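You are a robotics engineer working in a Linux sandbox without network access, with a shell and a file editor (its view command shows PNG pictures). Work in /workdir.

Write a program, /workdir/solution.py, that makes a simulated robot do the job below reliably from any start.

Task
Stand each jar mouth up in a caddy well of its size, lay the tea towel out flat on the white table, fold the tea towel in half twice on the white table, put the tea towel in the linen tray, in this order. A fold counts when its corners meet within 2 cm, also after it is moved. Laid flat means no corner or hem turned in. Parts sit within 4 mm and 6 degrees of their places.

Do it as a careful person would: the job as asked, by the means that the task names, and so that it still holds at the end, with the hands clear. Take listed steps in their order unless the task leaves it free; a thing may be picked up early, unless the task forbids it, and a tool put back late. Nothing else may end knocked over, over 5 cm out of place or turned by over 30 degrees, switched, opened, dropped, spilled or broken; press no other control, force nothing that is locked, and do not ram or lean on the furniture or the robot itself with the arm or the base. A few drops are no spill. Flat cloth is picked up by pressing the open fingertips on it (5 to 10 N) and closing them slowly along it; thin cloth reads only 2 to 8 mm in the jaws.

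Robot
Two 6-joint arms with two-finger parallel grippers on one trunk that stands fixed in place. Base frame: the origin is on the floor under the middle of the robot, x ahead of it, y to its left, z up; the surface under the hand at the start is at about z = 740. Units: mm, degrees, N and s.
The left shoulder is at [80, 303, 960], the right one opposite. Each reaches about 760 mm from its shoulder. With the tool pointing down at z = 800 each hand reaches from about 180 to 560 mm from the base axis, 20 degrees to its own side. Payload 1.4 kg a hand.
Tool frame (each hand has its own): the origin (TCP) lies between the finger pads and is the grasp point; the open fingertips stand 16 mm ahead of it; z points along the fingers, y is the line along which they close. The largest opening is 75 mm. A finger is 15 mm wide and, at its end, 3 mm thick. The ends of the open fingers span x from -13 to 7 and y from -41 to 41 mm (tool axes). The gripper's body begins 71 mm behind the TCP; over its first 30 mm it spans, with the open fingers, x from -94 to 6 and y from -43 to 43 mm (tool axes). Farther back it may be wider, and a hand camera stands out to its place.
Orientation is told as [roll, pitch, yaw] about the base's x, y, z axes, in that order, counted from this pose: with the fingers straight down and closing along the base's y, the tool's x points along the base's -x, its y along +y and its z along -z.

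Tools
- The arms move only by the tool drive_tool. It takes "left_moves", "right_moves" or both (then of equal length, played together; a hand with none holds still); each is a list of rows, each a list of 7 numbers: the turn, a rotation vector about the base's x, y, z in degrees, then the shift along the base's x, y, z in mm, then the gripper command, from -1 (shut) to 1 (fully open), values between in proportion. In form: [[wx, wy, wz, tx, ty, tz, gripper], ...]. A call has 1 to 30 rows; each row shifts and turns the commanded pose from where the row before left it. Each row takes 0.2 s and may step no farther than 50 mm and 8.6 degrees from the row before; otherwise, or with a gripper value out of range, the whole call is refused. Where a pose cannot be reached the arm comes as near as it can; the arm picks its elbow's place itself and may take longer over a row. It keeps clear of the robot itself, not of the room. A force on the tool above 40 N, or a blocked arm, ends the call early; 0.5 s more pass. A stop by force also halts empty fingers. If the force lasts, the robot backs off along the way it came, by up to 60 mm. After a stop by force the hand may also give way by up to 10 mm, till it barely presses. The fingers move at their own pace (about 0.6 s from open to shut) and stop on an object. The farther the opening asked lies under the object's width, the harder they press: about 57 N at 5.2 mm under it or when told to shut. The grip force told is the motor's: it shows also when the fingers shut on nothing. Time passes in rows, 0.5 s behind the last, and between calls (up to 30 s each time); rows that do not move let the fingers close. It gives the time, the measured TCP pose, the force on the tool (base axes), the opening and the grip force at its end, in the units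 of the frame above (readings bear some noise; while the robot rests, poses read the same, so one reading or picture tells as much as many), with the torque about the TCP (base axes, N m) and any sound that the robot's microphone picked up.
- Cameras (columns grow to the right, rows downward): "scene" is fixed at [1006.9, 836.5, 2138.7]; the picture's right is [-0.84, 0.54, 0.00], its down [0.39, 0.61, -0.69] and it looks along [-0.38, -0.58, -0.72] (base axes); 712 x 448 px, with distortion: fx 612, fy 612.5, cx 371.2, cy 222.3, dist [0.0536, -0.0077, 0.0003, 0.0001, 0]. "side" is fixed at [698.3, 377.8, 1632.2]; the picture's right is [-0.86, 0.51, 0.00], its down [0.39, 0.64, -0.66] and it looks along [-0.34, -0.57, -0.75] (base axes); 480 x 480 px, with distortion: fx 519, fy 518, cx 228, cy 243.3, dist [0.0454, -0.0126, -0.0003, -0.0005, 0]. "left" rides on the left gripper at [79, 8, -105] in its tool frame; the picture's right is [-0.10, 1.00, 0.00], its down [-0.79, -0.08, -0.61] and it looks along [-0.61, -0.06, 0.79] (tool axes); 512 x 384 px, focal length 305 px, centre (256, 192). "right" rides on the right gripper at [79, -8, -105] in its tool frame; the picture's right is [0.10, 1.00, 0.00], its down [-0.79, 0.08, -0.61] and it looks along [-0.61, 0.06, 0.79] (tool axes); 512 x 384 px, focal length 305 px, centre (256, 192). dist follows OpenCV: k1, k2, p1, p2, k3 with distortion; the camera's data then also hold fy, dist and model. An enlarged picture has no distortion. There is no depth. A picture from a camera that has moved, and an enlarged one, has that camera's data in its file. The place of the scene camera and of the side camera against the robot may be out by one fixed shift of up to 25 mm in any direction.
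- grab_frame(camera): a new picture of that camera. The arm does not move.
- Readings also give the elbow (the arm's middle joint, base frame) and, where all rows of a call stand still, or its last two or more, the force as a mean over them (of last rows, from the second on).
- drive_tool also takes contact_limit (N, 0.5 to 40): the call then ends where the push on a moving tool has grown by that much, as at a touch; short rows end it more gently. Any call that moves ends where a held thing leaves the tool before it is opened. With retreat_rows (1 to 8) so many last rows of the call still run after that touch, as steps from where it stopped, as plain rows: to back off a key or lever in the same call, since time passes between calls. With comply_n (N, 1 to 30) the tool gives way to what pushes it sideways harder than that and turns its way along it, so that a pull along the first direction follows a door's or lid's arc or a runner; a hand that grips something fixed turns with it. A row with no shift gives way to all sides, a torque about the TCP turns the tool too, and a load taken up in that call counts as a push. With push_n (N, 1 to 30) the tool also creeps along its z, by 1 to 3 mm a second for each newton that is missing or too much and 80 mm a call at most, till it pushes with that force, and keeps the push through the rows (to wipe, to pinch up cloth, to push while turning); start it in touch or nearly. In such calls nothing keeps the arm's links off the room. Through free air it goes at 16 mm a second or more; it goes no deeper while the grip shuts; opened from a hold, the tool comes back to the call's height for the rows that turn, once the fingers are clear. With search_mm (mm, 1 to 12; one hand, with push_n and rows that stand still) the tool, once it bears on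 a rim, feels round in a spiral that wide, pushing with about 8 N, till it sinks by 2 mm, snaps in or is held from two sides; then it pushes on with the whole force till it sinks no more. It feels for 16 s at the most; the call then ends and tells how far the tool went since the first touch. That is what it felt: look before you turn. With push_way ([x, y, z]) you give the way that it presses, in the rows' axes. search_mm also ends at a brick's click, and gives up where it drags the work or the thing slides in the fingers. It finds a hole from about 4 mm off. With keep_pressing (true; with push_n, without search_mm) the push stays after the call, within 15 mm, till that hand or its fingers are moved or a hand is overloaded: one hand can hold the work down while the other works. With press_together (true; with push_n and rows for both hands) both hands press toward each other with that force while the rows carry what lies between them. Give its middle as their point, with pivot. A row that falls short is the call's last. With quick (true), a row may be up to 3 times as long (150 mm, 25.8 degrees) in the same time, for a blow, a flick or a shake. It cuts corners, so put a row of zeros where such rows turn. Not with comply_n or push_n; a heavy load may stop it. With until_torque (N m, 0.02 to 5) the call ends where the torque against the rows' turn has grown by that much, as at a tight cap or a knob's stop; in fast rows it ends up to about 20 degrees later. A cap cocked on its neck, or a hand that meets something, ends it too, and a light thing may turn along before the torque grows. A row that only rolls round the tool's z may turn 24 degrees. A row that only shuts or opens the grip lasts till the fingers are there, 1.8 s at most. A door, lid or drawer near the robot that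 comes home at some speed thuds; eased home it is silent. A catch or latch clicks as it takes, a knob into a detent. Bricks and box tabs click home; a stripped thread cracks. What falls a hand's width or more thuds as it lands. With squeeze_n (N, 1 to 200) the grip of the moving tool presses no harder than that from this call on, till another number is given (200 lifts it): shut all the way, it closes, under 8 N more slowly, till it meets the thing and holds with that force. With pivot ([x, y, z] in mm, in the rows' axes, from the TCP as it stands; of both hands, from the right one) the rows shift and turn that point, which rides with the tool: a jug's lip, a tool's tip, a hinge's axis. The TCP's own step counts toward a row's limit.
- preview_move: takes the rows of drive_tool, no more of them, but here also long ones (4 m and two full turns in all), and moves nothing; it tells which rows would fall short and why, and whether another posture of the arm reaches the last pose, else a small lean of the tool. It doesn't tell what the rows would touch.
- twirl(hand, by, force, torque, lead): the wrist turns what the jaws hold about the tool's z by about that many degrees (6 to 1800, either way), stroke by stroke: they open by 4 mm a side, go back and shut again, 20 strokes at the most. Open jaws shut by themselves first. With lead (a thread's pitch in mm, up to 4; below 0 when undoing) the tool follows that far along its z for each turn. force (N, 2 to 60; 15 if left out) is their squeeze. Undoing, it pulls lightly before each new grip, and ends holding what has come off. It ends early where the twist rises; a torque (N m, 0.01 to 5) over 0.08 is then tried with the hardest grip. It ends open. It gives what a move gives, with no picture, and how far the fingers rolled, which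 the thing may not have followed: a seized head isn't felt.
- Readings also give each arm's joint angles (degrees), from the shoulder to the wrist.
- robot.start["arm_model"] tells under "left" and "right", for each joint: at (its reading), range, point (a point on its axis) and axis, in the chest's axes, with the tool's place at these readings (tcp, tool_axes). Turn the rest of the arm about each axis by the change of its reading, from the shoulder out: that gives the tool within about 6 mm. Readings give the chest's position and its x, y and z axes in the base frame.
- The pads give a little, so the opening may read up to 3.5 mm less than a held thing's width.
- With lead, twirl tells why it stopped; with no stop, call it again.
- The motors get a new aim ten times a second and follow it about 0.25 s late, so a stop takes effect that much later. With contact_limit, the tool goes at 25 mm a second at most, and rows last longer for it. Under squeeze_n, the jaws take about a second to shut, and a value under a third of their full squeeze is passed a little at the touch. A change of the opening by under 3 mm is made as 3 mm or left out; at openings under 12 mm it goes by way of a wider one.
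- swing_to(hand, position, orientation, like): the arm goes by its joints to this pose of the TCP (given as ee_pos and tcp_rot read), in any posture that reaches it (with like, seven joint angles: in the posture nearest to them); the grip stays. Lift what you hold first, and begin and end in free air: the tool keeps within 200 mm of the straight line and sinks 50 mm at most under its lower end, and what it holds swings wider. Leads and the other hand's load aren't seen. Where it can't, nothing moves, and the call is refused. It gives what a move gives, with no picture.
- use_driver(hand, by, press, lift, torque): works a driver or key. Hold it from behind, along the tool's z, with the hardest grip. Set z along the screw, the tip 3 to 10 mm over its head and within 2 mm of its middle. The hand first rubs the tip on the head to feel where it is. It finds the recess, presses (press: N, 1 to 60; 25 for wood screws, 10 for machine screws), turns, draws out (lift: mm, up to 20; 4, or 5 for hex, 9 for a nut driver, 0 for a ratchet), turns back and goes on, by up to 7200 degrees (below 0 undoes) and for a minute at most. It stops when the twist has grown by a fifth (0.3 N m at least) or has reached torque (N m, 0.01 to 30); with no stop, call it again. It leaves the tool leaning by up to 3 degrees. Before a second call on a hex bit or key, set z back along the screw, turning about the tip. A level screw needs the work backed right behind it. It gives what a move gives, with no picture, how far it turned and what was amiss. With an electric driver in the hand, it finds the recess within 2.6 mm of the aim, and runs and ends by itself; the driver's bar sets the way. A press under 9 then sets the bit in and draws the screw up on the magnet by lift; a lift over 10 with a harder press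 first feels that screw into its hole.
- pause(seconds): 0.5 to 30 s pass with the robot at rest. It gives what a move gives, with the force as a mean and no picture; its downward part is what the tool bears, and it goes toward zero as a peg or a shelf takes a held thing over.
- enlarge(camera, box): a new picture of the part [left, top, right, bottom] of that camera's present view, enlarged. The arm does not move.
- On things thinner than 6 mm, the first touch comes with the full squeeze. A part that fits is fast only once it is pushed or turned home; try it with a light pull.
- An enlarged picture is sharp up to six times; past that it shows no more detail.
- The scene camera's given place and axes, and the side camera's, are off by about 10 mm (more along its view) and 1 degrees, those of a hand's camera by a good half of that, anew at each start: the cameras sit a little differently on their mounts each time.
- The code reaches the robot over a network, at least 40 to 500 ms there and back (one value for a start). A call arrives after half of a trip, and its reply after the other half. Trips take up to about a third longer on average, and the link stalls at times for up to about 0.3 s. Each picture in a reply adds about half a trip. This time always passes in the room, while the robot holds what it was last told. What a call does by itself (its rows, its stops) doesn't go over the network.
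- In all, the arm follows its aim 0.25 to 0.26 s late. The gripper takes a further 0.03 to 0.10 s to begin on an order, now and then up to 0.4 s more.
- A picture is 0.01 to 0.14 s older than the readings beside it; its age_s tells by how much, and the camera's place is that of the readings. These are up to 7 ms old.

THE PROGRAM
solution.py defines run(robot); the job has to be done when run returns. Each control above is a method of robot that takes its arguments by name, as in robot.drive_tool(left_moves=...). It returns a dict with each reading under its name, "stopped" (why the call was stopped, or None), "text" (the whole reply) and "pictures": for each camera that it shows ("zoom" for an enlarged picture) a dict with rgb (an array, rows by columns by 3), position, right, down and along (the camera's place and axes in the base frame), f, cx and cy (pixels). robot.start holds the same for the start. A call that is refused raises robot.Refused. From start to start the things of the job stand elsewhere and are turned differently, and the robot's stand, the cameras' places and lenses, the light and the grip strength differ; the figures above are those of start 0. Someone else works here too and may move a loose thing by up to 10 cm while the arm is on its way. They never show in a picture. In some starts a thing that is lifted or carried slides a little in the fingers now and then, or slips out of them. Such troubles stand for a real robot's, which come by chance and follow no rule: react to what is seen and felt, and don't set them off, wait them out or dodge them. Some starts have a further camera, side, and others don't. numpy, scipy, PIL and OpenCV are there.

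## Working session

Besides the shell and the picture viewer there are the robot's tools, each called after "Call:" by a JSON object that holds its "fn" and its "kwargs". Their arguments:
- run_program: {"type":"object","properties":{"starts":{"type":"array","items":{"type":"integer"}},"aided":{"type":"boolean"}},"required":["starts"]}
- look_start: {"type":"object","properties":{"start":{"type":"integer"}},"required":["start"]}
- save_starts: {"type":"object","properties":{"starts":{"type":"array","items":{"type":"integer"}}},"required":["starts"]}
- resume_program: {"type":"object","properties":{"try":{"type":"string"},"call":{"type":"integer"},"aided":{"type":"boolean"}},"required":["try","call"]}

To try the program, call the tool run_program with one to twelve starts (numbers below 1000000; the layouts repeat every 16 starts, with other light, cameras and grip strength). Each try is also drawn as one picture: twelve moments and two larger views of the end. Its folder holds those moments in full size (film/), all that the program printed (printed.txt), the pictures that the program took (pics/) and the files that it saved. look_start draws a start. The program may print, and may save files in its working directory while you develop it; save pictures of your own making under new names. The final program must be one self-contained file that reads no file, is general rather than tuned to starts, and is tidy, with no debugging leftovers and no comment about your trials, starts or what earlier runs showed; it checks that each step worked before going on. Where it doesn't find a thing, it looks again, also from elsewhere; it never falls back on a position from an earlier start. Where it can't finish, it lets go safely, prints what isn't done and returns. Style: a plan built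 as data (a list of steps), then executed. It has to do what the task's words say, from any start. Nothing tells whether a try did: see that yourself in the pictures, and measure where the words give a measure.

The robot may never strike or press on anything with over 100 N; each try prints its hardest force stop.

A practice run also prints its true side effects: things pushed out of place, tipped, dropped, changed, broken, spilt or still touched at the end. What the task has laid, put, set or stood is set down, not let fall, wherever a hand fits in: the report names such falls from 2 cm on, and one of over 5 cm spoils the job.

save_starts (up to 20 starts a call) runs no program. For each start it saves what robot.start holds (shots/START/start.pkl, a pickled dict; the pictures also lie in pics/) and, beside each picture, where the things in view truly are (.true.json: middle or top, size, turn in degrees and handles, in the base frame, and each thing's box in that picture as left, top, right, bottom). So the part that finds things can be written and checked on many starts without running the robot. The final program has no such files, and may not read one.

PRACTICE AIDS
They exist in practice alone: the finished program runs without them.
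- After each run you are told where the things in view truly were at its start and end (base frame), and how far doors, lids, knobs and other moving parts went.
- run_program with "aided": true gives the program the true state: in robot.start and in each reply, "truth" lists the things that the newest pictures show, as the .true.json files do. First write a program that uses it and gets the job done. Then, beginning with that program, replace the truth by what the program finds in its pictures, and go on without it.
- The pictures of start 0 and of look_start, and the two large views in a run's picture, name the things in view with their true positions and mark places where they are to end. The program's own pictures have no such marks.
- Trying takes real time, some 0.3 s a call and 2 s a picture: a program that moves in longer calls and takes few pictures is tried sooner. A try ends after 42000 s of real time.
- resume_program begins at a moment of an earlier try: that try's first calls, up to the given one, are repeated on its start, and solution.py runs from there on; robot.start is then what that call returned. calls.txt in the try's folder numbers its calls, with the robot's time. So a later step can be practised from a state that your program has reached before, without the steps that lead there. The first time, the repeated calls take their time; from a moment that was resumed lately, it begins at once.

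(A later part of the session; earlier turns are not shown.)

```bash
cd /workdir; cat dev/lg.py | head -40; grep -l "other arm\|forearm" runs/*/out.txt | head -20; grep -h "other arm\|the robot itself\|blocked" runs/*/out.txt | cut -c1-200 | sort | uniq -c | sort -rn | head -20
```

```text
import pickle,cv2,numpy as np,glob,sys
sys.path.insert(0,'/workdir/dev')
np.set_printoptions(precision=2,suppress=True,linewidth=200)
def load(run,decode=True):
    out=[]
    with open(f'/workdir/runs/{run}/log.pk','rb') as f:
        while True:
            try: n,k,r=pickle.load(f)
            except EOFError: break
            if decode:
                for p in r['pictures'].values(): p['rgb']=cv2.imdecode(p['rgb'],1)
            out.append((n,k,r))
    return out
def state(run):
    import sol
    S=pickle.load(open(f'/workdir/runs/{run}/state.pk','rb'))
    for vs in S[1:]:
        for v in vs:
            if not hasattr(v,'filled'): v.filled=(v.rgb.max(2)>0).astype(np.uint8) if not v.camera.arm else np.ones(v.rgb.shape[:2],np.uint8)
            v.refresh()
    return S
def to_mine(st,n):
    """rigid map truth->my frame from the caddy"""
    import truth,sol
    c=truth.things(n%16)[0]; T=sol.Landmark.caddy([*c['centre'][:2],np.radians(c['yaw']+90)])
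    a=sol.bearing(st.room.caddy.middle)-sol.bearing(T.middle); R=sol.turn_about(2,a); d=st.room.caddy.middle-R@T.middle
    return lambda p:R@np.array(p,float)+d, a
ALL=[0,1,2,3,4,5,6,8,10,11,13,15]
def logviews(run,st):
    """all pictures of a run as Views under st's calibration"""
    import sol
    out={}
    for i,(n,k,r) in enumerate(load(run)):
        if 'left_ee_pos' in r:
            for a in st.arms:
                old=a.read; a.take(r); a.sense=np.where(abs(a.read-old)>0.002,np.sign(a.read-old),a.sense)
        if n in('grab_frame','enlarge'): out[i]=sol.View(st.cameras[k['camera']],list(r['pictures'].values())[0],st.arms); out[i].truth=r.get('truth')
    return out
runs/019_start12/out.txt
runs/026_start13/out.txt
      1 [401 859s r4169 c168] send TROUBLE a move fell short: stopped in row 2 (right hand): the arm was blocked; the commanded pose is now the measured one
      1 [401 859s r4169 c168] run TROUBLE a move fell short: stopped in row 2 (right hand): the arm was blocked; the commanded pose is now the measured one
      1 [401 859s r4169 c168] release TROUBLE a move fell short: stopped in row 2 (right hand): the arm was blocked; the commanded pose is now the measured one
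      1 [351 763s r3618 c97] send TROUBLE a move fell short: stopped in row 29 (left hand): the arm was blocked; the commanded pose is now the measured one
      1 [351 763s r3618 c97] run TROUBLE a move fell short: stopped in row 29 (left hand): the arm was blocked; the commanded pose is now the measured one
      1 [351 763s r3618 c97] follow TROUBLE a move fell short: stopped in row 29 (left hand): the arm was blocked; the commanded pose is now the measured one
      1 [351 763s r3618 c97] carry TROUBLE a move fell short: stopped in row 29 (left hand): the arm was blocked; the commanded pose is now the measured one
      1 [351 763s r3618 c97] advance TROUBLE a move fell short: stopped in row 29 (left hand): the arm was blocked; the commanded pose is now the measured one
      1 [351 760s r3757 c102] send TROUBLE a move fell short: stopped in row 4 (left hand): the arm was blocked (arm near the other arm); the commanded pose is now the measured one
      1 [351 760s r3757 c102] run TROUBLE a move fell short: stopped in row 4 (left hand): the arm was blocked (arm near the other arm); the commanded pose is now the measured one
      1 [351 760s r3757 c102] pinch TROUBLE a move fell short: stopped in row 4 (left hand): the arm was blocked (arm near the other arm); the commanded pose is now the measured one
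      1 [329 708s r3392 c93] send TROUBLE a move fell short: stopped in row 3 (left hand): the arm was blocked (arm near the other arm); the commanded pose is now the measured one
      1 [329 708s r3392 c93] run TROUBLE a move fell short: stopped in row 3 (left hand): the arm was blocked (arm near the other arm); the commanded pose is now the measured one
      1 [329 708s r3392 c93] pinch TROUBLE a move fell short: stopped in row 3 (left hand): the arm was blocked (arm near the other arm); the commanded pose is now the measured one
      1 [315 659s r2587 c82] send TROUBLE a move fell short: stopped in row 26 (left hand): the arm was blocked; the commanded pose is now the measured one
      1 [315 659s r2587 c82] run TROUBLE a move fell short: stopped in row 26 (left hand): the arm was blocked; the commanded pose is now the measured one
      1 [315 659s r2587 c82] follow TROUBLE a move fell short: stopped in row 26 (left hand): the arm was blocked; the commanded pose is now the measured one
      1 [315 659s r2587 c82] carry TROUBLE a move fell short: stopped in row 26 (left hand): the arm was blocked; the commanded pose is now the measured one
      1 [315 659s r2587 c82] advance TROUBLE a move fell short: stopped in row 26 (left hand): the arm was blocked; the commanded pose is now the measured one
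      1 [294 540s r2025 c64] send TROUBLE a move fell short: stopped in row 4 (right hand): the arm was blocked (hand on something outside); the commanded pose is now the measured one
```

```bash
cd /workdir; python3 build.py >/dev/null; cat > dev/t59.py <<'E'
import sys,pickle,numpy as np; sys.path.insert(0,'/workdir/dev'); import sol,lg; from sol import *
sys.modules['__main__'].__dict__.update({k:v for k,v in sol.__dict__.items() if isinstance(v,type)})
np.set_printoptions(precision=1,suppress=True,linewidth=200,legacy='1.25')
st,known=pickle.load(open('/workdir/runs/026_start13/t182.pk','rb'))
L=lg.load('026_start13',False)
for i in range(193,199):
    n,k,r=L[i]
    if 'left_ee_pos' not in r: continue
    for a in st.arms: a.take(r)
    l,rr=st.arms
    c1,r1=l.balls(l.joints,0); c2,r2=rr.balls(rr.joints,0)
    d=norm(c1[:,None]-c2)-r1[:,None]-r2; ij=np.unravel_index(d.argmin(),d.shape)
    print(i,n,len(k.get('left_moves',[])),r['stopped'],'gap',gap_between(l,l.joints,rr,rr.joints,(0,0)),ij,len(r1),l.tip,rr.tip,l.joints/DEG,rr.joints/DEG,r['left_elbow'],r['right_elbow'], r['left_ft_force'],r['right_ft_force'])
    if r['stopped']:
        print(c1[HAND_COUNT-10:],c2[HAND_COUNT-10:],sep='\n'); print(r['text'][:900])
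E
python3 dev/t59.py; grep -h "other arm" runs/019_start12/out.txt | cut -c1-200 | head
```

```text
[291 615s r2931 c76] send TROUBLE a move fell short: stopped in row 5 (left hand): the arm was blocked (arm near the other arm); the commanded pose is now the measured one
[291 615s r2931 c76] pinch TROUBLE a move fell short: stopped in row 5 (left hand): the arm was blocked (arm near the other arm); the commanded pose is now the measured one
[291 615s r2931 c76] run TROUBLE a move fell short: stopped in row 5 (left hand): the arm was blocked (arm near the other arm); the commanded pose is now the measured one
[329 708s r3392 c93] send TROUBLE a move fell short: stopped in row 3 (left hand): the arm was blocked (arm near the other arm); the commanded pose is now the measured one
[329 708s r3392 c93] pinch TROUBLE a move fell short: stopped in row 3 (left hand): the arm was blocked (arm near the other arm); the commanded pose is now the measured one
[329 708s r3392 c93] run TROUBLE a move fell short: stopped in row 3 (left hand): the arm was blocked (arm near the other arm); the commanded pose is now the measured one
[351 760s r3757 c102] send TROUBLE a move fell short: stopped in row 4 (left hand): the arm was blocked (arm near the other arm); the commanded pose is now the measured one
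[351 760s r3757 c102] pinch TROUBLE a move fell short: stopped in row 4 (left hand): the arm was blocked (arm near the other arm); the commanded pose is now the measured one
[351 760s r3757 c102] run TROUBLE a move fell short: stopped in row 4 (left hand): the arm was blocked (arm near the other arm); the commanded pose is now the measured oneTraceback (most recent call last):
  File "/workdir/dev/t59.py", line 5, in <module>
    L=lg.load('026_start13',False)
  File "/workdir/dev/lg.py", line 6, in load
    with open(f'/workdir/runs/{run}/log.pk','rb') as f:
         ~~~~^^^^^^^^^^^^^^^^^^^^^^^^^^^^^^^^^^^^
FileNotFoundError: [Errno 2] No such file or directory: '/workdir/runs/026_start13/log.pk'
```

```bash
cd /workdir; ls runs/026_start13 | head -60; ls runs/026_start1 | grep -v "^t" ; sed -n 40,47p runs/026_start13/out.txt | cut -c1-400; sed -n 192,199p runs/026_start13/calls.txt | cut -c1-300; df -h /workdir | tail -1
```

```text
calls.txt
film.png
hauls.png
out.txt
printed.txt
solution.py
step0.pk
step1.pk
t182.pk
t182.png
t182h.png
t215.pk
t215.png
t215h.png
t252.pk
t252.png
t252h.png
t293.pk
t293.png
t331.pk
t331.png
t331h.png
t369.pk
t369.png
t369h.png
t402.pk
t402.png
t402h.png
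t436.pk
t436.png
t436h.png
t455.pk
t455.png
t455h.png
t494.pk
t494.png
t494h.png
t528.pk
t528.png
calls.txt
film.png
hauls.png
out.txt
printed.txt
solution.py
step0.pk
step1.pk
step2.pk
step3.pk
[182 309s r1038 c49] best_haul ('c12.6 gap21 r [ 401 -324]>[ 745 -240] l [ 271 -348]>[467  91]', ['TIP_PINCH'])
[189 362s r1193 c50] follow [('r', array([-1.6,  0.1,  3.3]), 8.8), ('l', array([ 3.8, -4.5,  9. ]), 8.8)]
[190 368s r1303 c50] send [('r', 3.0, 42.5), ('l', 7.1, 11.1)]
[192 368s r1314 c52] pinch ('c12.6 gap21 r [ 401 -324]>[ 745 -240] l [ 271 -348]>[467  91]', [(3.0, 42.5, array([6., 8., 0.])), (7.1, 11.1, array([-2.,  3.,  7.]))])
[194 378s r1425 c52] advance (182, 156, [2.9, 3.0])
[196 384s r1508 c52] resync 
[197 385s r1520 c52] resync 
[197 385s r1520 c52] follow TROUBLE a move fell short: stopped in row 26 (right hand): the arm was blocked (forearm on the other arm); the commanded pose is now the measured one
192 368.8 s grab_frame
193 376.0 s drive_tool
194 377.8 s drive_tool
195 383.6 s drive_tool
196 384.5 s swing_to
197 385.3 s swing_to
198 386.6 s drive_tool
199 388.2 s drive_tool
/dev/vda        252G  4.2G   78G   6% /
```

```bash
cd /workdir; cat > /tmp/e.py <<'E'
import sys; sys.path.insert(0,'/workdir/dev'); from ed import *
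sub('72_towel_haul.py',
('''    They come down this far open, with their middle `lead` outward of the point at which they meet,
    press with `force`, the outer finger lower by the angle `cant`, and stay open by `bulk` at least
    when they have caught enough.''','''    They come down this far open, with their middle `lead` outward of the point at which they meet,
    which lies `depth` inside the cloth. They press with `force`, the outer finger lower by the angle
    `cant`, and stay open by `bulk` at least when they have caught enough.
   '''),
('    drag: float = 70.0\n','    depth: float = 35.0\n    drag: float = 70.0\n'),
('Pinch(opening=50, lead=25, strictness=3, within=6, drop=28)','Pinch(opening=54, lead=27, strictness=3, within=6, drop=28, cant=2.5 * DEG)'),
('Pinch(opening=54, lead=27, strictness=0.5, within=10, drop=28)','Pinch(opening=70, lead=35, strictness=0.5, within=10, drop=28, depth=52, cant=3 * DEG)'),
('drop=16, force=8, bulk=3)','drop=16, depth=31, force=8, bulk=3, cant=4 * DEG)'),
('def best_haul(station, options, enough=3):','def best_haul(station, options, enough=5):'))
sub('74_towel_steps.py',
('GRIP_ALONG, GRIP_INWARD, SLIDE_LAG = 31.0, 13.0, 7 * DEG','GRIP_INWARD, SLIDE_LAG = 13.0, 7 * DEG'),
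('def corner_grip(towel, end, along, inward):','def corner_grip(towel, end, along, inward, depth):'),
('abs(x - GRIP_ALONG)','abs(x - depth)'),
('.min(initial=25) + GRIP_ALONG)','.min(initial=25) + depth)'),
('way * along, left_of(along)) for','way * along, left_of(along), kind.depth) for'),
('size[0] - 2 * GRIP_ALONG + 25)','size[0] - 2 * kind.depth + 25)'),
('tips - (GRIP_ALONG + 5) * outwards','tips - kind.depth * outwards'),
('middle + (half[0] - GRIP_ALONG) * axes[:, 0]','middle + (half[0] - TOWING_PINCH.depth) * axes[:, 0]'),
('(half[0] - GRIP_ALONG + 10) * way','(half[0] - TOWING_PINCH.depth + 10) * way'))
between('74_towel_steps.py','    for drag, hem in itertools.product(','    pairs = sorted(','''    hems = [hem for hem in towel.hems()
            if hem.alignment > 0.28 and 220 < norm(hem.end - hem.start) < 1.05 * TOWEL_LENGTH and is_new(hem.start, hem.end)]
    for drag in (CORNER_PINCH.drag, 20, -70):
        kind = replace(TOP_LAYER_PINCH if peeling else CORNER_PINCH, drag=drag)
        yield [replace(option, cost=option.cost + hem.flaw / 8) for hem in hems
               for option in hem_spreads(station, towel, hem.start, hem.end, kind)]
''')
between('74_towel_steps.py','        best_area = self.towel.area if','        if not FLAT.fits(self.towel):\n            raise Trouble("the tea towel does not come','''        peeling = False
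        for _ in range(10):
            if FLAT.fits(self.towel):
                return
            peeling = not peeling and self.towel.area < 0.62 * TOWEL_AREA and self.towel.raggedness < 30
            self.haul(spreads(self.station, self.towel, self.held, peeling))
''')
sub('45_room.py',('''    return (np.sqrt(np.maximum(squares, 0)) - my_radii[:, None] - their_radii).min(axis=(-1, -2))''',
'''    sway = LIMB_SWAY * (np.arange(len(my_radii)) >= HAND_COUNT)
    return (np.sqrt(np.maximum(squares, 0)) - (my_radii + sway)[:, None] - their_radii - sway).min(axis=(-1, -2))'''))
sub('10_arm.py',('FINGER_COUNT = 2','LIMB_SWAY = 8.0\nFINGER_COUNT = 2'))
E
python3 /tmp/e.py; grep -n "ball_gap\|GRIP_ALONG" src/*.py dev/kit*.py | cut -c1-160; sed -n 8,20p src/72_towel_haul.py; grep -h "HAUL" runs/075*/out.txt | cut -c1-200
```

```text
src/45_room.py:71:    return np.minimum(*(ball_gap(*arm.balls(joints - share * arm.offset, openings[0]),
src/45_room.py:75:def ball_gap(mine, my_radii, theirs, their_radii):
@dataclass
class Pinch:
    """How the fingers take up cloth and put it down.

    They come down this far open, with their middle `lead` outward of the point at which they meet,
    which lies `depth` inside the cloth. They press with `force`, the outer finger lower by the angle
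    `cant`, and stay open by `bulk` at least when they have caught enough.
    `strictness` tells how much the direction in which they close
    matters, `firmness` how much their slant does and `within` how much the place does. They draw the
    cloth over the table by `drag` and let go at the height `drop`.
    """
    opening: float
    lead: float
[8 801s r16 c7] HAUL Doubling HOOK c19.8 gap38 turn-3 r [442 -62]>[562 -78] l [422  55]>[544  66]
[11 816s r27 c8] HAUL Hooking HOOK c6.6 gap32 turn59 r [ 370 -150]>[442 -62] l [304 -52]>[308 -68]
[66 933s r400 c12] HAUL Slide WIDE_TOUCH c13.6 gap999 turn107 l [499 -17]>[582 175]
[85 983s r514 c16] HAUL Slide WIDE_TOUCH c31.8 gap999 turn66 l [575 165]>[484  34]
[103 1020s r586 c20] HAUL Haul TOWING c3.0 gap999 turn35 r [455  -4]>[ 436 -411]
```

```bash
cd /workdir; cat > /tmp/e.py <<'E'
import sys; sys.path.insert(0,'/workdir/dev'); from ed import *
between('72_towel_haul.py','    They come down this far open,','    opening: float','''    They come down this far open, with their middle `lead` outward of the point at which they meet,
    which lies `depth` inside the cloth. They press with `force`, the outer finger lower by the angle
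    `cant`, and stay open by `bulk` at least when they have caught enough. `strictness` tells how much
    the direction in which they close matters, `firmness` how much their slant does and `within` how
    much the place does. They draw the cloth over the table by `drag` and let go at the height `drop`.
    """
''')
E
python3 /tmp/e.py; python3 build.py; cat > dev/t60.py <<'E'
from t57 import *
def tell(st):
    r=st.room; print('table',r.table.place.round(2),'tray',r.tray.place.round(2),'caddy',r.caddy.place.round(2))
def whole(path,m,f):
    st,known=pickle.load(open('/workdir/runs/'+path,'rb')); print(path); tell(st)
    for j in st.room.jars:
        if j.well is None: j.well=st.room.free_wells[0]
    st.room.move_caddy(st.room.caddy.place.copy())
    print('  halve'); h,t=chain(st,T(m,f*DEG,194,155),lambda t:halvings(st,t),halving_cost,(194,155))
    if not h: return
    way=unit(at_height(sum(p.sweep for p in h.pulls.values()),0.)); m=np.mean([p.track[-1] for p in h.pulls.values()],0)-77*way
    print('  double'); h,t=chain(st,T(m,bearing(way),95,155),lambda t:doublings(st,t,t.closed),doubling_cost,(95,155))
    if not h: return
    way=unit(at_height(h.pulls[h.arms[1]].sweep,0.)); m=np.mean([p.track[-1] for p in h.pulls.values()],0)-58*way
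    print('  tow'); chain(st,T(m,bearing(t.closed)+h.turn,96,78),lambda t:towings(st,t,t.closed),towing_cost,(96,78))
cases={'a':[('026_start1/t325.pk',[430,0],0),('026_start13/step1.pk',[430,-150],45),('026_start27/step0.pk',[430,100],90)],
'b':[('019_start0/step0.pk',[430,-100],45),('026_start3/step1.pk',[430,0],90),('026_start28/step1.pk',[430,0],90),('026_start10/step1.pk',[430,0],0)]}
for c in cases[sys.argv[1]]:
    try: whole(*c)
    except Exception as e:
        import traceback; print(traceback.format_exc()[-600:])
E
ls runs/019_start0/*.pk runs/026_start27/*.pk runs/026_start10/step*; cd dev; (python3 t60.py a > /tmp/a.txt 2>&1 &) ; timeout 550 python3 t60.py b > /tmp/b.txt 2>&1; cat /tmp/a.txt /tmp/b.txt
```

```text
3046 lines
runs/019_start0/log.pk
runs/019_start0/step0.pk
runs/019_start0/step1.pk
runs/019_start0/step2.pk
runs/019_start0/t279.pk
runs/019_start0/t298.pk
runs/019_start0/t325.pk
runs/019_start0/t361.pk
runs/019_start0/t396.pk
runs/019_start0/t410.pk
runs/026_start10/step0.pk
runs/026_start10/step1.pk
runs/026_start10/step2.pk
runs/026_start10/step3.pk
runs/026_start10/step4.pk
runs/026_start27/step0.pk
026_start1/t325.pk
table [544.9 -25.2   1.6] tray [ 448.9 -353.2    0. ] caddy [553.7 414.7  -0.3]
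  halve
    [430.   0.] 0 Haul MIDDLE c1.3 gap60 turn0 r [ 426 -137]>[ 563 -153] l [426 137]>[563 142] 8s
  double
    [487.  -6.] 0 Slide RESTING_TOUCH c2.9 gap45 turn-97 l [416 115]>[597  90] r [ 556 -127]>[330 -22] 3s
    [464.  34.] -90 Doubling HOOK c20.4 gap39 turn-1 l [463 100]>[562  65] r [450 -19]>[544 -76] 6s
  tow
    [501.  20.] -91 Haul TOWING c4.1 gap999 turn1 r [500 -45]>[ 448 -428] 1s
026_start13/step1.pk
table [ 328.2 -420.3    0.7] tray [  21.1 -566.9    2.3] caddy [591.7 -88.1  -1.1]
  halve
    [ 430. -150.] 45 Haul MIDDLE c3.2 gap41 turn-25 l [335 -50]>[ 254 -184] r [ 529 -244]>[ 355 -462] 6s
  double
    [ 377. -297.] -160 Slide RESTING_TOUCH c2.3 gap78 turn37 l [ 377 -158]>[ 367 -115] r [ 377 -435]>[ 540 -344] 3s
    [ 454. -230.] -130 Slide RESTING_TOUCH c2.1 gap50 turn0 l [ 385 -110]>[ 382 -106] r [ 523 -350]>[ 525 -354] 11s
    [ 454. -230.] -130 Slide RESTING_TOUCH c2.1 gap50 turn0 l [ 385 -110]>[ 382 -106] r [ 523 -350]>[ 525 -354] 12s
    [ 454. -230.] -130 Slide RESTING_TOUCH c2.1 gap50 turn0 l [ 385 -110]>[ 382 -106] r [ 523 -350]>[ 525 -354] 12s
    [ 454. -230.] -130 Slide RESTING_TOUCH c2.1 gap50 turn0 l [ 385 -110]>[ 382 -106] r [ 523 -350]>[ 525 -354] 12s
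026_start27/step0.pk
table [541.2 255.6   1.6] tray [429.2 -68.4   0. ] caddy [429.3 712.4  -0.2]
  halve
    [430. 100.] 90 Slide RESTING_TOUCH c13.3 gap34 turn97 l [559  65]>[479 334] r [300 134]>[441  58] 13s
019_start0/step0.pk
table [ 315.6 -367.6    0.8] tray [  16.1 -526.7    2.4] caddy [524.5 -16.6  -0.8]
  halve
    [ 430. -100.] 45 Haul MIDDLE c3.6 gap47 turn-25 l [335   0]>[ 247 -198] r [ 529 -194]>[ 348 -476] 8s
  double
    [ 370. -312.] -160 Slide RESTING_TOUCH c2.2 gap45 turn27 l [ 336 -185]>[351 -54] r [ 403 -437]>[ 532 -255] 3s
    [ 442. -155.] -140 Slide RESTING_TOUCH c2.0 gap46 turn0 l [405 -16]>[403 -11] r [ 479 -293]>[ 480 -298] 4s
    [ 442. -155.] -140 Slide RESTING_TOUCH c2.0 gap46 turn0 l [405 -16]>[403 -11] r [ 479 -293]>[ 480 -298] 4s
    [ 442. -155.] -140 Slide RESTING_TOUCH c2.0 gap46 turn0 l [405 -16]>[403 -11] r [ 479 -293]>[ 480 -298] 4s
    [ 442. -155.] -140 Slide RESTING_TOUCH c2.0 gap46 turn0 l [405 -16]>[403 -11] r [ 479 -293]>[ 480 -298] 4s
026_start3/step1.pk
table [546.5 -19.8   1.6] tray [ 456.9 -346.8    0. ] caddy [443.5 366.4   3.1]
  halve
    [430.   0.] 90 Slide RESTING_TOUCH c3.4 gap76 turn87 l [559 129]>[398 159] r [ 300 -129]>[ 651 -120] 3s
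    [525.  19.] 170 Haul MIDDLE c1.3 gap60 turn10 r [ 497 -114]>[ 564 -149] l [544 155]>[564 146] 7s
  double
    [488.  -2.] 0 Slide RESTING_TOUCH c3.5 gap49 turn-97 l [417 119]>[600  14] r [ 557 -123]>[333 -99] 4s
    [467. -43.] -90 Doubling HOOK c20.5 gap51 turn-1 l [466  24]>[563  69] r [453 -95]>[545 -72] 9s
  tow
    [502.  24.] -91 Haul TOWING c4.0 gap999 turn3 r [501 -40]>[ 459 -421] 1s
026_start28/step1.pk
table [437.5 -29.    1.6] tray [ 333.5 -357.     0. ] caddy [503.9 452.1  -2.4]
  halve
    [430.   0.] 90 Slide RESTING_TOUCH c2.3 gap110 turn77 l [559 129]>[316 271] r [ 300 -129]>[517 -49] 3s
    [417. 111.] 160 Haul MIDDLE c1.1 gap58 turn20 r [366 -16]>[ 556 -136] l [460 241]>[556 159] 7s
  double
    [479.  11.] 0 Slide RESTING_TOUCH c2.6 gap64 turn-77 l [409 132]>[563  69] r [ 549 -110]>[ 351 -127] 3s
    [457. -29.] -70 Slide RESTING_TOUCH c4.7 gap32 turn-37 l [439  38]>[485  40] r [475 -96]>[429 -98] 3s
    [457. -29.] -100 Doubling HOOK c17.1 gap41 turn9 l [468  37]>[534  62] r [434 -78]>[516 -79] 6s
  tow
    [474.  17.] -91 Slide WIDE_TOUCH c18.9 gap999 turn2 l [474  17]>[336 110] 1s
    [337. 111.] -90 Haul TOWING c3.8 gap999 turn-0 r [336  45]>[ 333 -431] 1s
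026_start10/step1.pk
table [495.9 -10.6   1.6] tray [ 410.2 -337.5    0. ] caddy [352.4 426.6   0.7]
  halve
    [430.   0.] 0 Haul MIDDLE c1.0 gap57 turn0 r [ 426 -137]>[ 553 -139] l [426 137]>[553 156] 7s
  double
    [477.   8.] 0 Slide RESTING_TOUCH c2.9 gap36 turn-97 l [406 129]>[607  85] r [ 546 -112]>[340 -28] 3s
    [474.  28.] -90 Doubling HOOK c20.4 gap49 turn-1 l [473  95]>[552  79] r [460 -24]>[534 -62] 6s
  tow
    [492.  34.] -91 Haul TOWING c4.0 gap999 turn3 r [490 -30]>[ 412 -412] 1s
```

```bash
cd /workdir; tail -8 /tmp/a.txt; grep -n "TABLE_HALF\|TRAY_HALF\|CADDY_HALF\|TRAY_TOP\|CADDY_TOP" src/30_view.py src/35_calib.py src/40_find.py | head; cat > dev/t61.py <<'E'
from t57 import *
def draw(st,scale=.42):
    im=np.full((560,420,3),255,np.uint8); P=lambda p:(int(420-(p[1]+950)*scale*.55)+0,int(540-(p[0]+200)*scale))
    return im
ims=[]
for path in ('026_start13/step1.pk','019_start0/step0.pk','026_start27/step0.pk','026_start28/step1.pk'):
    st,known=pickle.load(open('/workdir/runs/'+path,'rb')); r=st.room
    ys,xs=np.meshgrid(np.arange(950,-1000,-3.),np.arange(950,-200,-3.)); pts=np.stack([xs,ys,0*xs+740],-1)
    im=np.full(xs.shape+(3,),200,np.uint8); im[r.table.outside(pts)<0]=255; im[r.tray.outside(pts)<0]=(120,200,120); im[r.caddy.outside(pts)<0]=(80,120,200)
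    im[(abs(pts[...,:2]-TRUNK_MIDDLE)<TRUNK_HALF).all(-1)]//=2
    for a,c in zip(st.arms,((255,0,0),(0,0,255))): im[abs(norm((pts-a.base)[...,:2])-620)<2]=c
    im[(abs(xs%100)<3)&(abs(ys%100)<3)]=0; im[(abs(ys)<2)]=150
    ims.append(im)
cv2.imwrite('/workdir/view/a.png',np.vstack([np.hstack(ims[:2]),np.hstack(ims[2:])]))
E
cd dev; python3 t61.py
```

```text
  halve
    [430. 100.] 90 Slide RESTING_TOUCH c13.3 gap34 turn97 l [559  65]>[479 334] r [300 134]>[441  58] 13s
    [460. 197.] 180 Haul MIDDLE c6.2 gap72 turn-10 r [456  59]>[533  76] l [456 333]>[584 368] 6s
  double
    [483. 236.] -10 Slide RESTING_TOUCH c3.8 gap36 turn-87 l [445 374]>[601 262] r [520  97]>[319 170] 3s
    [461. 217.] -90 Doubling HOOK c55.2 gap69 turn-11 l [459 283]>[568 232] r [446 163]>[526  96] 5s
  tow
    [501. 199.] -101 Haul TOWING c4.3 gap999 turn11 l [488 135]>[ 429 -143] 1s
src/35_calib.py:3:CADDY_HALF, CADDY_TOP = np.array([143.0, 40.0]), TABLE_Z + 34
src/35_calib.py:5:TABLE_HALF = np.array([465.0, 290.0])
src/35_calib.py:6:TRAY_HALF, TRAY_TOP, TRAY_FLOOR = np.array([127.5, 107.5]), TABLE_Z + 25, TABLE_Z + 4
src/35_calib.py:34:    points = [radius * ring + [x, 0, CADDY_TOP] for x, radius in zip(WELL_PLACES, WELL_RADII)]
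src/35_calib.py:46:        edge = rectangle_outline(CADDY_HALF, CADDY_TOP, 7, (1, 0, -0.6))
src/35_calib.py:47:        return cls(place, CADDY_HALF, CADDY_TOP, [well_outline(), edge])
src/35_calib.py:51:        return cls(place, TABLE_HALF, TABLE_Z, [rectangle_outline(TABLE_HALF, TABLE_Z, 14, (0, 0.4, 0.6))])
src/35_calib.py:55:        rim = rectangle_outline(TRAY_HALF, TRAY_TOP, 7, (0.3, 0.4, 0.3), inset=18, is_rim=True)
src/35_calib.py:56:        return cls(place, TRAY_HALF, TRAY_TOP, [rim])
src/40_find.py:13:            outline = view.on_plane(contour[:, 0], CADDY_TOP)[:, :2]
```

View /workdir/view/a.png

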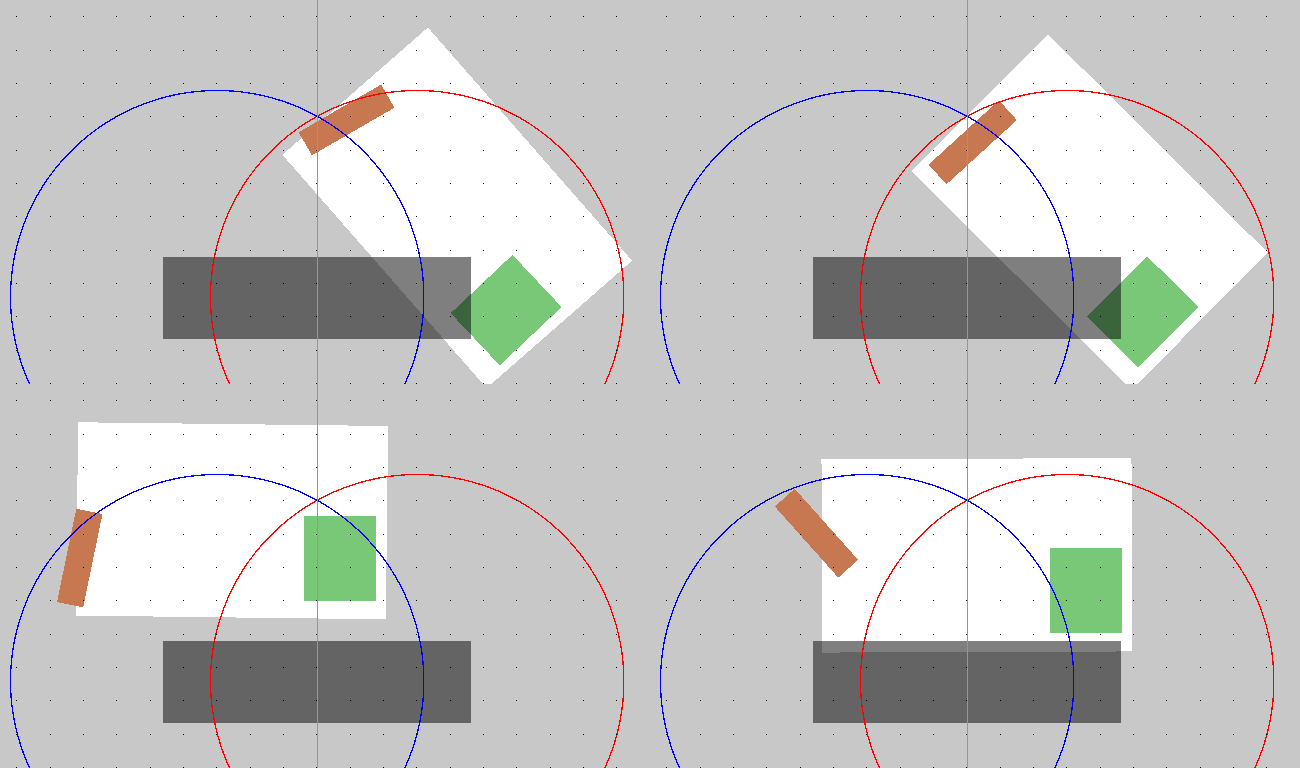

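```bash
cd /workdir; cat > dev/t62.py <<'E'
from t57 import *
def setup(path):
    st,known=pickle.load(open('/workdir/runs/'+path,'rb'))
    for j in st.room.jars:
        if j.well is None: j.well=st.room.free_wells[0]
    st.room.move_caddy(st.room.caddy.place.copy()); return st
def hooking(st,t,arm):
    ends, along, size = max(middle_lines(t.corners), key=lambda line: -left_of(line[1])[0])
    order, near = np.argsort(ends @ t.closed), left_of(along)
    edge, inward = ends[order[0]], unit(ends[order[1]] - ends[order[0]])
    mark = Patch(at_height(edge + 4 * CHECK * near, CLOTH_Z + 3), np.array([-near, inward]), t.pale_way(), (4 * CHECK, 26))
    hook=Pull(arm,HOOK,np.array([at_height(edge+28*inward+near,767.)]),0,0,mark=mark,flips=(np.pi * (near @ left_of(inward) < 0),))
    return Hooking(st,*hooking_pulls(hook,st.rig.other(arm)))
if __name__=='__main__':
    st=setup(sys.argv[1]); r=st.room
    for f in range(-180,180,15):
        out=[]
        for x in range(330,560,40):
            for y in range(-340,-40,40):
                t=T([x,y],f*DEG,95,155)
                if r.open_table(np.linspace(t.corners,np.roll(t.corners,1,0),8)).min()<3: continue
                if abs(t.closed[0])>.9: continue
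                arm=st.arms[int(t.closed[1]>0)]
                h=hooking(st,t,arm)
                if h.cost<1e3:
                    d=best_haul(st,sorted(doublings(st,t,t.closed),key=lambda o:o.cost)[:5],1); out.append((x,y,round(h.cost),d and round(d.cost)))
        if out: print(f,out,flush=True)
E
cd dev; (timeout 570 python3 t62.py 026_start13/step1.pk > /tmp/a.txt 2>&1 &) ; timeout 570 python3 t62.py 019_start0/step0.pk > /tmp/b.txt 2>&1; cat /tmp/a.txt; echo; cat /tmp/b.txt
```

```text
-135 [(330, -260, 25, 155), (370, -220, 35, 166)]
-120 [(370, -340, 36, 166), (370, -300, 27, 155), (370, -260, 22, 149), (410, -260, 15, 144), (410, -220, 22, 153)]
-105 [(370, -300, 26, 152), (370, -260, 25, 151), (410, -340, 27, 155), (410, -300, 21, 147), (410, -260, 21, 147), (410, -220, 22, 149), (450, -300, 19, 148)]
-90 [(410, -300, 21, 148), (410, -260, 21, 147), (450, -340, 15, 143), (450, -300, 13, 139), (490, -340, 17, 146)]
-75 [(450, -340, 13, 141), (450, -300, 13, 140)]
-60 [(450, -340, 18, 145), (450, -300, 18, 145), (450, -260, 18, 145), (490, -340, 11, 138)]
-45 [(490, -340, 10, 138)]
30 [(450, -300, 32, None), (450, -260, 32, None), (450, -220, 30, None), (450, -180, 29, None), (490, -300, 19, None), (490, -260, 18, None), (530, -340, 12, None), (530, -300, 11, None), (530, -260, 10, None)]
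45 [(410, -260, 45, 110), (410, -220, 43, 89), (450, -260, 24, None), (450, -220, 23, 88), (490, -340, 19, None), (490, -300, 16, None), (490, -260, 14, None), (530, -300, 10, None)]
60 [(490, -300, 20, None), (490, -260, 13, None)]

-105 [(370, -260, 32, None)]
-90 [(410, -220, 31, None), (450, -340, 18, None), (490, -340, 19, None)]
-75 [(450, -340, 17, None), (450, -300, 17, None), (490, -340, 12, None), (490, -300, 12, None), (530, -300, 13, None)]
-60 [(450, -340, 18, None), (450, -300, 18, None), (450, -260, 18, None), (490, -340, 9, None), (530, -340, 7, None), (530, -300, 7, None)]
-45 [(490, -340, 10, None), (490, -300, 12, None), (530, -340, 9, None)]
-30 [(490, -300, 14, None), (530, -300, 7, None)]
30 [(450, -300, 33, None), (450, -260, 33, None), (450, -220, 30, 155), (490, -300, 19, None), (490, -260, 19, None), (530, -300, 11, None)]
45 [(410, -220, 43, 113), (410, -180, 42, 109), (410, -140, 41, None), (450, -260, 24, None), (450, -220, 23, 116), (450, -180, 24, 113), (490, -340, 19, None), (490, -300, 16, None), (490, -260, 14, None), (490, -220, 14, None), (530, -300, 11, None), (530, -260, 9, None)]
60 [(490, -300, 21, None), (490, -260, 13, None), (490, -220, 12, 82), (530, -260, 12, None), (530, -220, 9, None)]
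75 [(490, -260, 31, None), (490, -220, 16, 66)]
90 [(410, -220, 55, 78)]
120 [(370, -180, 71, 95)]
```

```bash
cd /workdir; cat > dev/t63.py <<'E'
from t62 import *
def lay(st,t,middle,way,drag=140):
    kind=replace(CREASE_PINCH,drag=drag)
    ends, along, size = max(middle_lines(t.corners), key=lambda line: -left_of(line[1])[0])
    order, near = np.argsort(ends @ t.closed), left_of(along)
    edge, inward = ends[order[0]], unit(ends[order[1]] - ends[order[0]])
    grips = ends + np.outer(np.array([28, 42])[order] * [1, -1], along) + DOUBLE_CREASE_ROLL * near
    hookarm=st.arms[int(t.closed[1]>0)]; arms=[None,None]; arms[order[0]]=hookarm; arms[order[1]]=st.rig.other(hookarm)
    track = laying_track(grips.mean(axis=0), middle + (size[1]/2 - 18) * way, way, size[1]-13, kind)
    pulls,_=laying_pulls(arms,kind,grips,[near]*2,along,track,way,size[0]-48)
    pinch=pulls[order[1]]; hook=replace(hook_pull(pulls[order[0]],pinch),flips=(np.pi * (near @ left_of(inward) < 0),))
    return hook,pinch
class Solo(Haul):
    def __init__(s,st): s.station,s.rig,s.room,s.paths=st,st.rig,st.room,{}
if __name__=='__main__':
    st=setup(sys.argv[1]); r=st.room; t=T(eval(sys.argv[2]),float(sys.argv[3])*DEG,95,155); res=[]
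    for w in range(-90,60,15):
        for x in range(290,560,40):
            for y in range(-340,0,40):
                q=T([x,y],w*DEG,78,96)
                if r.open_table(np.linspace(q.corners,np.roll(q.corners,1,0),8)).min()<10: continue
                for drag in (140,70):
                    hook,pinch=lay(st,t,at_height([x,y],740.),heading(w*DEG),drag)
                    if max(reach_cost(r,p.arm,p.track[4:]).max() for p in (hook,pinch))>25: continue
                    c=Solo(st).steer(hook)[0]
                    if c<60: res.append((round(Haul(st,hook,pinch).cost),round(c),w,x,y,drag))
    print(sorted(res)[:25])
E
cd dev; (timeout 570 python3 t63.py 026_start13/step1.pk [450,-300] -90 > /tmp/a.txt 2>&1 &) ; timeout 570 python3 t63.py 019_start0/step0.pk [490,-220] 60 > /tmp/b.txt 2>&1; sleep 20; cat /tmp/a.txt; echo; cat /tmp/b.txt
```

```text
[(35, 34, 15, 370, -180, 70), (39, 38, 0, 370, -220, 70), (44, 44, 30, 370, -180, 70), (45, 41, -45, 370, -140, 70), (45, 44, 15, 410, -220, 70), (48, 46, 30, 410, -140, 70), (52, 51, 15, 370, -220, 70), (53, 51, 15, 410, -140, 70), (55, 53, 30, 410, -140, 140), (58, 57, 30, 370, -220, 70), (62, 58, -60, 330, -180, 70)]

Traceback (most recent call last):
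  File "/workdir/dev/t63.py", line 26, in <module>
    if c<60: res.append((round(Haul(st,hook,pinch).cost),round(c),w,x,y,drag))
                         ~~~~~^^^^^^^^^^^^^^^^^^^^^^^^^^
OverflowError: cannot convert float infinity to integer
```

```bash
cd /workdir/dev; sed -i 's/round(Haul(st,hook,pinch).cost)/round(min(Haul(st,hook,pinch).cost,1e4))/' t63.py; (timeout 570 python3 t63.py 026_start13/step1.pk [490,-260] 60 > /tmp/a.txt 2>&1 &) ; timeout 570 python3 t63.py 019_start0/step0.pk [490,-220] 60 > /tmp/b.txt 2>&1; sleep 8; cat /tmp/a.txt; echo; cat /tmp/b.txt; cat kit6.py | head -40
```

```text
[(10000, 9, 0, 410, -180, 70), (10000, 10, -15, 410, -220, 70), (10000, 10, -15, 450, -260, 70), (10000, 10, -15, 450, -220, 70), (10000, 10, -15, 490, -260, 70), (10000, 10, 0, 410, -220, 70), (10000, 10, 0, 450, -220, 70), (10000, 10, 0, 450, -180, 70), (10000, 10, 0, 450, -180, 140), (10000, 10, 15, 410, -140, 70), (10000, 11, -30, 450, -260, 70), (10000, 11, -30, 450, -220, 70), (10000, 11, -15, 410, -260, 70), (10000, 11, -15, 410, -180, 70), (10000, 11, -15, 410, -140, 70), (10000, 11, -15, 450, -300, 70), (10000, 11, -15, 490, -260, 140), (10000, 11, 0, 370, -220, 70), (10000, 11, 0, 370, -180, 70), (10000, 11, 0, 410, -260, 70), (10000, 11, 0, 450, -220, 140), (10000, 11, 15, 370, -180, 70), (10000, 11, 15, 410, -180, 70), (10000, 12, -30, 410, -300, 70), (10000, 12, -30, 410, -260, 70)]

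[(60, 10, 0, 410, -180, 70), (61, 11, 0, 410, -220, 70), (61, 11, 15, 370, -180, 70), (61, 12, 15, 410, -180, 70), (62, 12, 0, 370, -220, 70), (63, 11, 15, 410, -140, 70), (63, 13, 15, 370, -220, 70), (63, 13, 30, 370, -140, 70), (63, 15, 15, 410, -220, 70), (64, 14, -15, 370, -260, 70), (64, 14, 0, 370, -260, 70), (64, 14, 30, 370, -180, 70), (65, 15, -15, 370, -300, 70), (65, 15, 0, 410, -260, 70), (65, 15, 30, 410, -140, 70), (65, 17, 30, 410, -180, 70), (66, 16, 15, 370, -260, 70), (67, 14, 0, 450, -220, 70), (67, 14, 15, 450, -180, 70), (67, 17, 30, 370, -220, 70), (67, 17, 45, 370, -140, 70), (67, 17, 45, 370, -100, 70), (68, 14, 15, 450, -180, 140), (68, 15, 0, 450, -220, 140), (68, 18, 0, 370, -300, 70)]
def hook_angles(a):
    R=a.pose[1]; n=R[:,1]*np.sign(R[:,1]@[1,0,1.]); side=unit(np.cross(R[:,2],UP)); side*=np.sign(side[0]); return 'pitch %.0f roll %.0f head %.0f'%(np.arcsin(-R[2,2])/DEG,np.arcsin(n@side)/DEG,bearing(R[:,2])/DEG)
def relay(st,h,label,hang,end,ahead=0.,**kw):
    hook,helper=h.arms; p=h.pulls[hook]; sg=np.sign(p.roll[-1]); w=np.array([0,0,0,0,0,0,0,.08,.4,.88,1]); r=np.minimum(HOOK_ROLL/HOOK_ROLL[4],1)*hang+w*(end-hang)
    q=h.pulls[helper]; flip=max((0.,np.pi),key=lambda f:(q.attitude(q.outward[-1],0,0,f,0,0,0)*helper.pose[1]).sum()); t=p.track.copy(); t[3:]+=ahead*unit(at_height(t[-1]-t[5],0.))
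    g=Haul(st,replace(p,roll=sg*r*DEG,track=t,**kw),replace(q,flips=(flip,))); say('==',label,hang,end,ahead,'cost',round(g.cost,1))
    if g.cost>1e3: return h
    top=(TOP+1)*SUBSTEPS; s=np.linspace(0,1,13)[1:,None]; ps={}
    for a in g.arms:
        j=a.joints+s**1.5*(g.paths[a][top]-a.joints); goal=a.tip_at(g.paths[a][top]); want=a.tip+(goal-a.tip)*np.hstack([s**2,s**2,np.sin(s*np.pi/2)]); ps[a]=a.shift_tip(j,want-a.tip_at(j))
    with suppress(Slip): st.rig.follow(ps,.5,rest=2)
    g.stretch(top,top+SUBSTEPS); g.advance(top+SUBSTEPS,-2*SUBSTEPS-1); st.rig.settle({a:g.posture(a,-2) for a in g.arms},within=6,tries=1); tell_lay(st,g); return g
def tell_lay(st,h):
    hook,helper=h.arms; p=h.pulls[helper]; way=unit(at_height(p.track[-1]-p.track[5],0.)); c=towel_truth(st,SPY); say('   LAID',local(c,way),gaps(c),'hook ahead',((hook.tip-helper.tip)@way).round(),'z',(hook.tip[2]-740).round(),hook_angles(hook),grips(h))
    film(st,surroundings(at_height((hook.tip+helper.tip)/2-70*way,TABLE_Z),130),['side',hook.name+'!'],'laid')
```

```bash
cd /workdir/dev; cat > t64.py <<'E'
from t63 import *
st=setup('026_start1/t325.pk'); r=st.room; r.caddy=r.tray=None; r.jars=[]; r.before_wall=lambda p:0*p[...,0]+999
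R=st.arms[1]; R.offset[:]=0
def hookpull(t,arm):
    ends, along, size = max(middle_lines(t.corners), key=lambda line: -left_of(line[1])[0])
    order, near = np.argsort(ends @ t.closed), left_of(along)
    edge, inward = ends[order[0]], unit(ends[order[1]] - ends[order[0]])
    mark = Patch(at_height(edge + 4 * CHECK * near, CLOTH_Z + 3), np.array([-near, inward]), t.pale_way(), (4 * CHECK, 26))
    hook=Pull(arm,HOOK,np.array([at_height(edge+28*inward+near,767.)]),0,0,mark=mark,flips=(np.pi * (near @ left_of(inward) < 0),))
    return hooking_pulls(hook,st.rig.other(arm))
def row(f): return ' '.join('%4d'%min(x,999) for x in f)
angs=range(0,150,15)
if sys.argv[1]=='a':
  print('hook: rows radius of the open edge middle, cols inward heading - swivel',list(angs))
  for rad in range(320,620,30):
    out=[]
    for a in angs:
        sw=(85-a)*DEG; e=R.base+rad*heading(sw); t=T(e+95*heading(85*DEG),85*DEG,95,155); out.append(Solo(st).steer(hookpull(t,R)[0])[0])
    print(rad,row(out),flush=True)
else:
  angs=range(-90,91,15)
  for k in (CREASE_PINCH,DOUBLE_CORNER_PINCH):
    print('pinch',list(angs))
    for rad in (220,260,300,400,500,540,570,600,630,660):
        out=[]
        for a in angs:
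            p=at_height(R.base+rad*heading(0.),740.); out.append(Solo(st).steer(Pull(R,k,np.array([p,p+20*UP]),np.full(2,a*DEG),0*UP))[0])
        print(rad,row(out),flush=True)
E
(python3 t64.py a > /tmp/a.txt 2>&1 &) ; python3 t64.py b > /tmp/b.txt 2>&1; sleep 5; cat /tmp/a.txt /tmp/b.txt
```

```text
hook: rows radius of the open edge middle, cols inward heading - swivel [0, 15, 30, 45, 60, 75, 90, 105, 120, 135]
320  999  999  999   15    8    5    5    5    9   22
350  999  999  999   10    5    3    3    6   11   23
380  999  999   27    8    2    1    2    6   13   24
410  999  999  999    5    1    1    2    6   15   26
440  999  999   14    3    1    1    3    8   16   28
470  999  999   10    2    1    1    3    9   17   29
500  999  999    8    1    1    2    5   11   22   35
530  999  999    6    1    1    2    6   13   23   41
560  999  999    4    1    1    2    8   15   27   42
590  999  999    3    1    2    4   10   19   32   51
pinch [-90, -75, -60, -45, -30, -15, 0, 15, 30, 45, 60, 75, 90]
220    0    0    0    0    0    0    0    0    0    0    0    0    0
260    0    0    0    0    0    0    0    0    0    0    0    0    0
300    0    0    0    0    0    0    0    0    0    0    0    0    0
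400    0    0    0    0    0    0    0    0    0    0    0    0    0
500    0    0    0    0    0    0    0    0    0    0    0    0    0
540    0    0    0    0    0    0    1    0    0    0    0    0    0
570    0    0    0    0    0    4   12    4    0    0    0    0    0
600    0    0    0    1    2    4  999    4    2    1    0    0    0
630    1    1    1    2    5   14   28   14    5    2    1    1    1
660    3    2    5   13  999  999  999  999  999   13    5    2    3
pinch [-90, -75, -60, -45, -30, -15, 0, 15, 30, 45, 60, 75, 90]
220    1    1    0    0    0    0    0    0    0    0    0    1    1
260    0    0    0    0    0    0    0    0    0    0    0    0    0
300    0    0    0    0    0    0    0    0    0    0    0    0    0
400    0    0    0    0    0    0    0    0    0    0    0    0    0
500    0    0    0    1    1    1    3    1    1    1    0    0    0
540    1    1    1    2    4    6   10    6    4    2    1    1    1
570    2    3    3    4    6  999  999  999    6    4    3    3    2
600    3    3    5    7   11   19   31   19   11    7    5    3    3
630    5    5    7   19   30   45  999   45   30   19    7    5    5
660    9  999  999  999  999  999  999  999  999  999  999  999    9
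```

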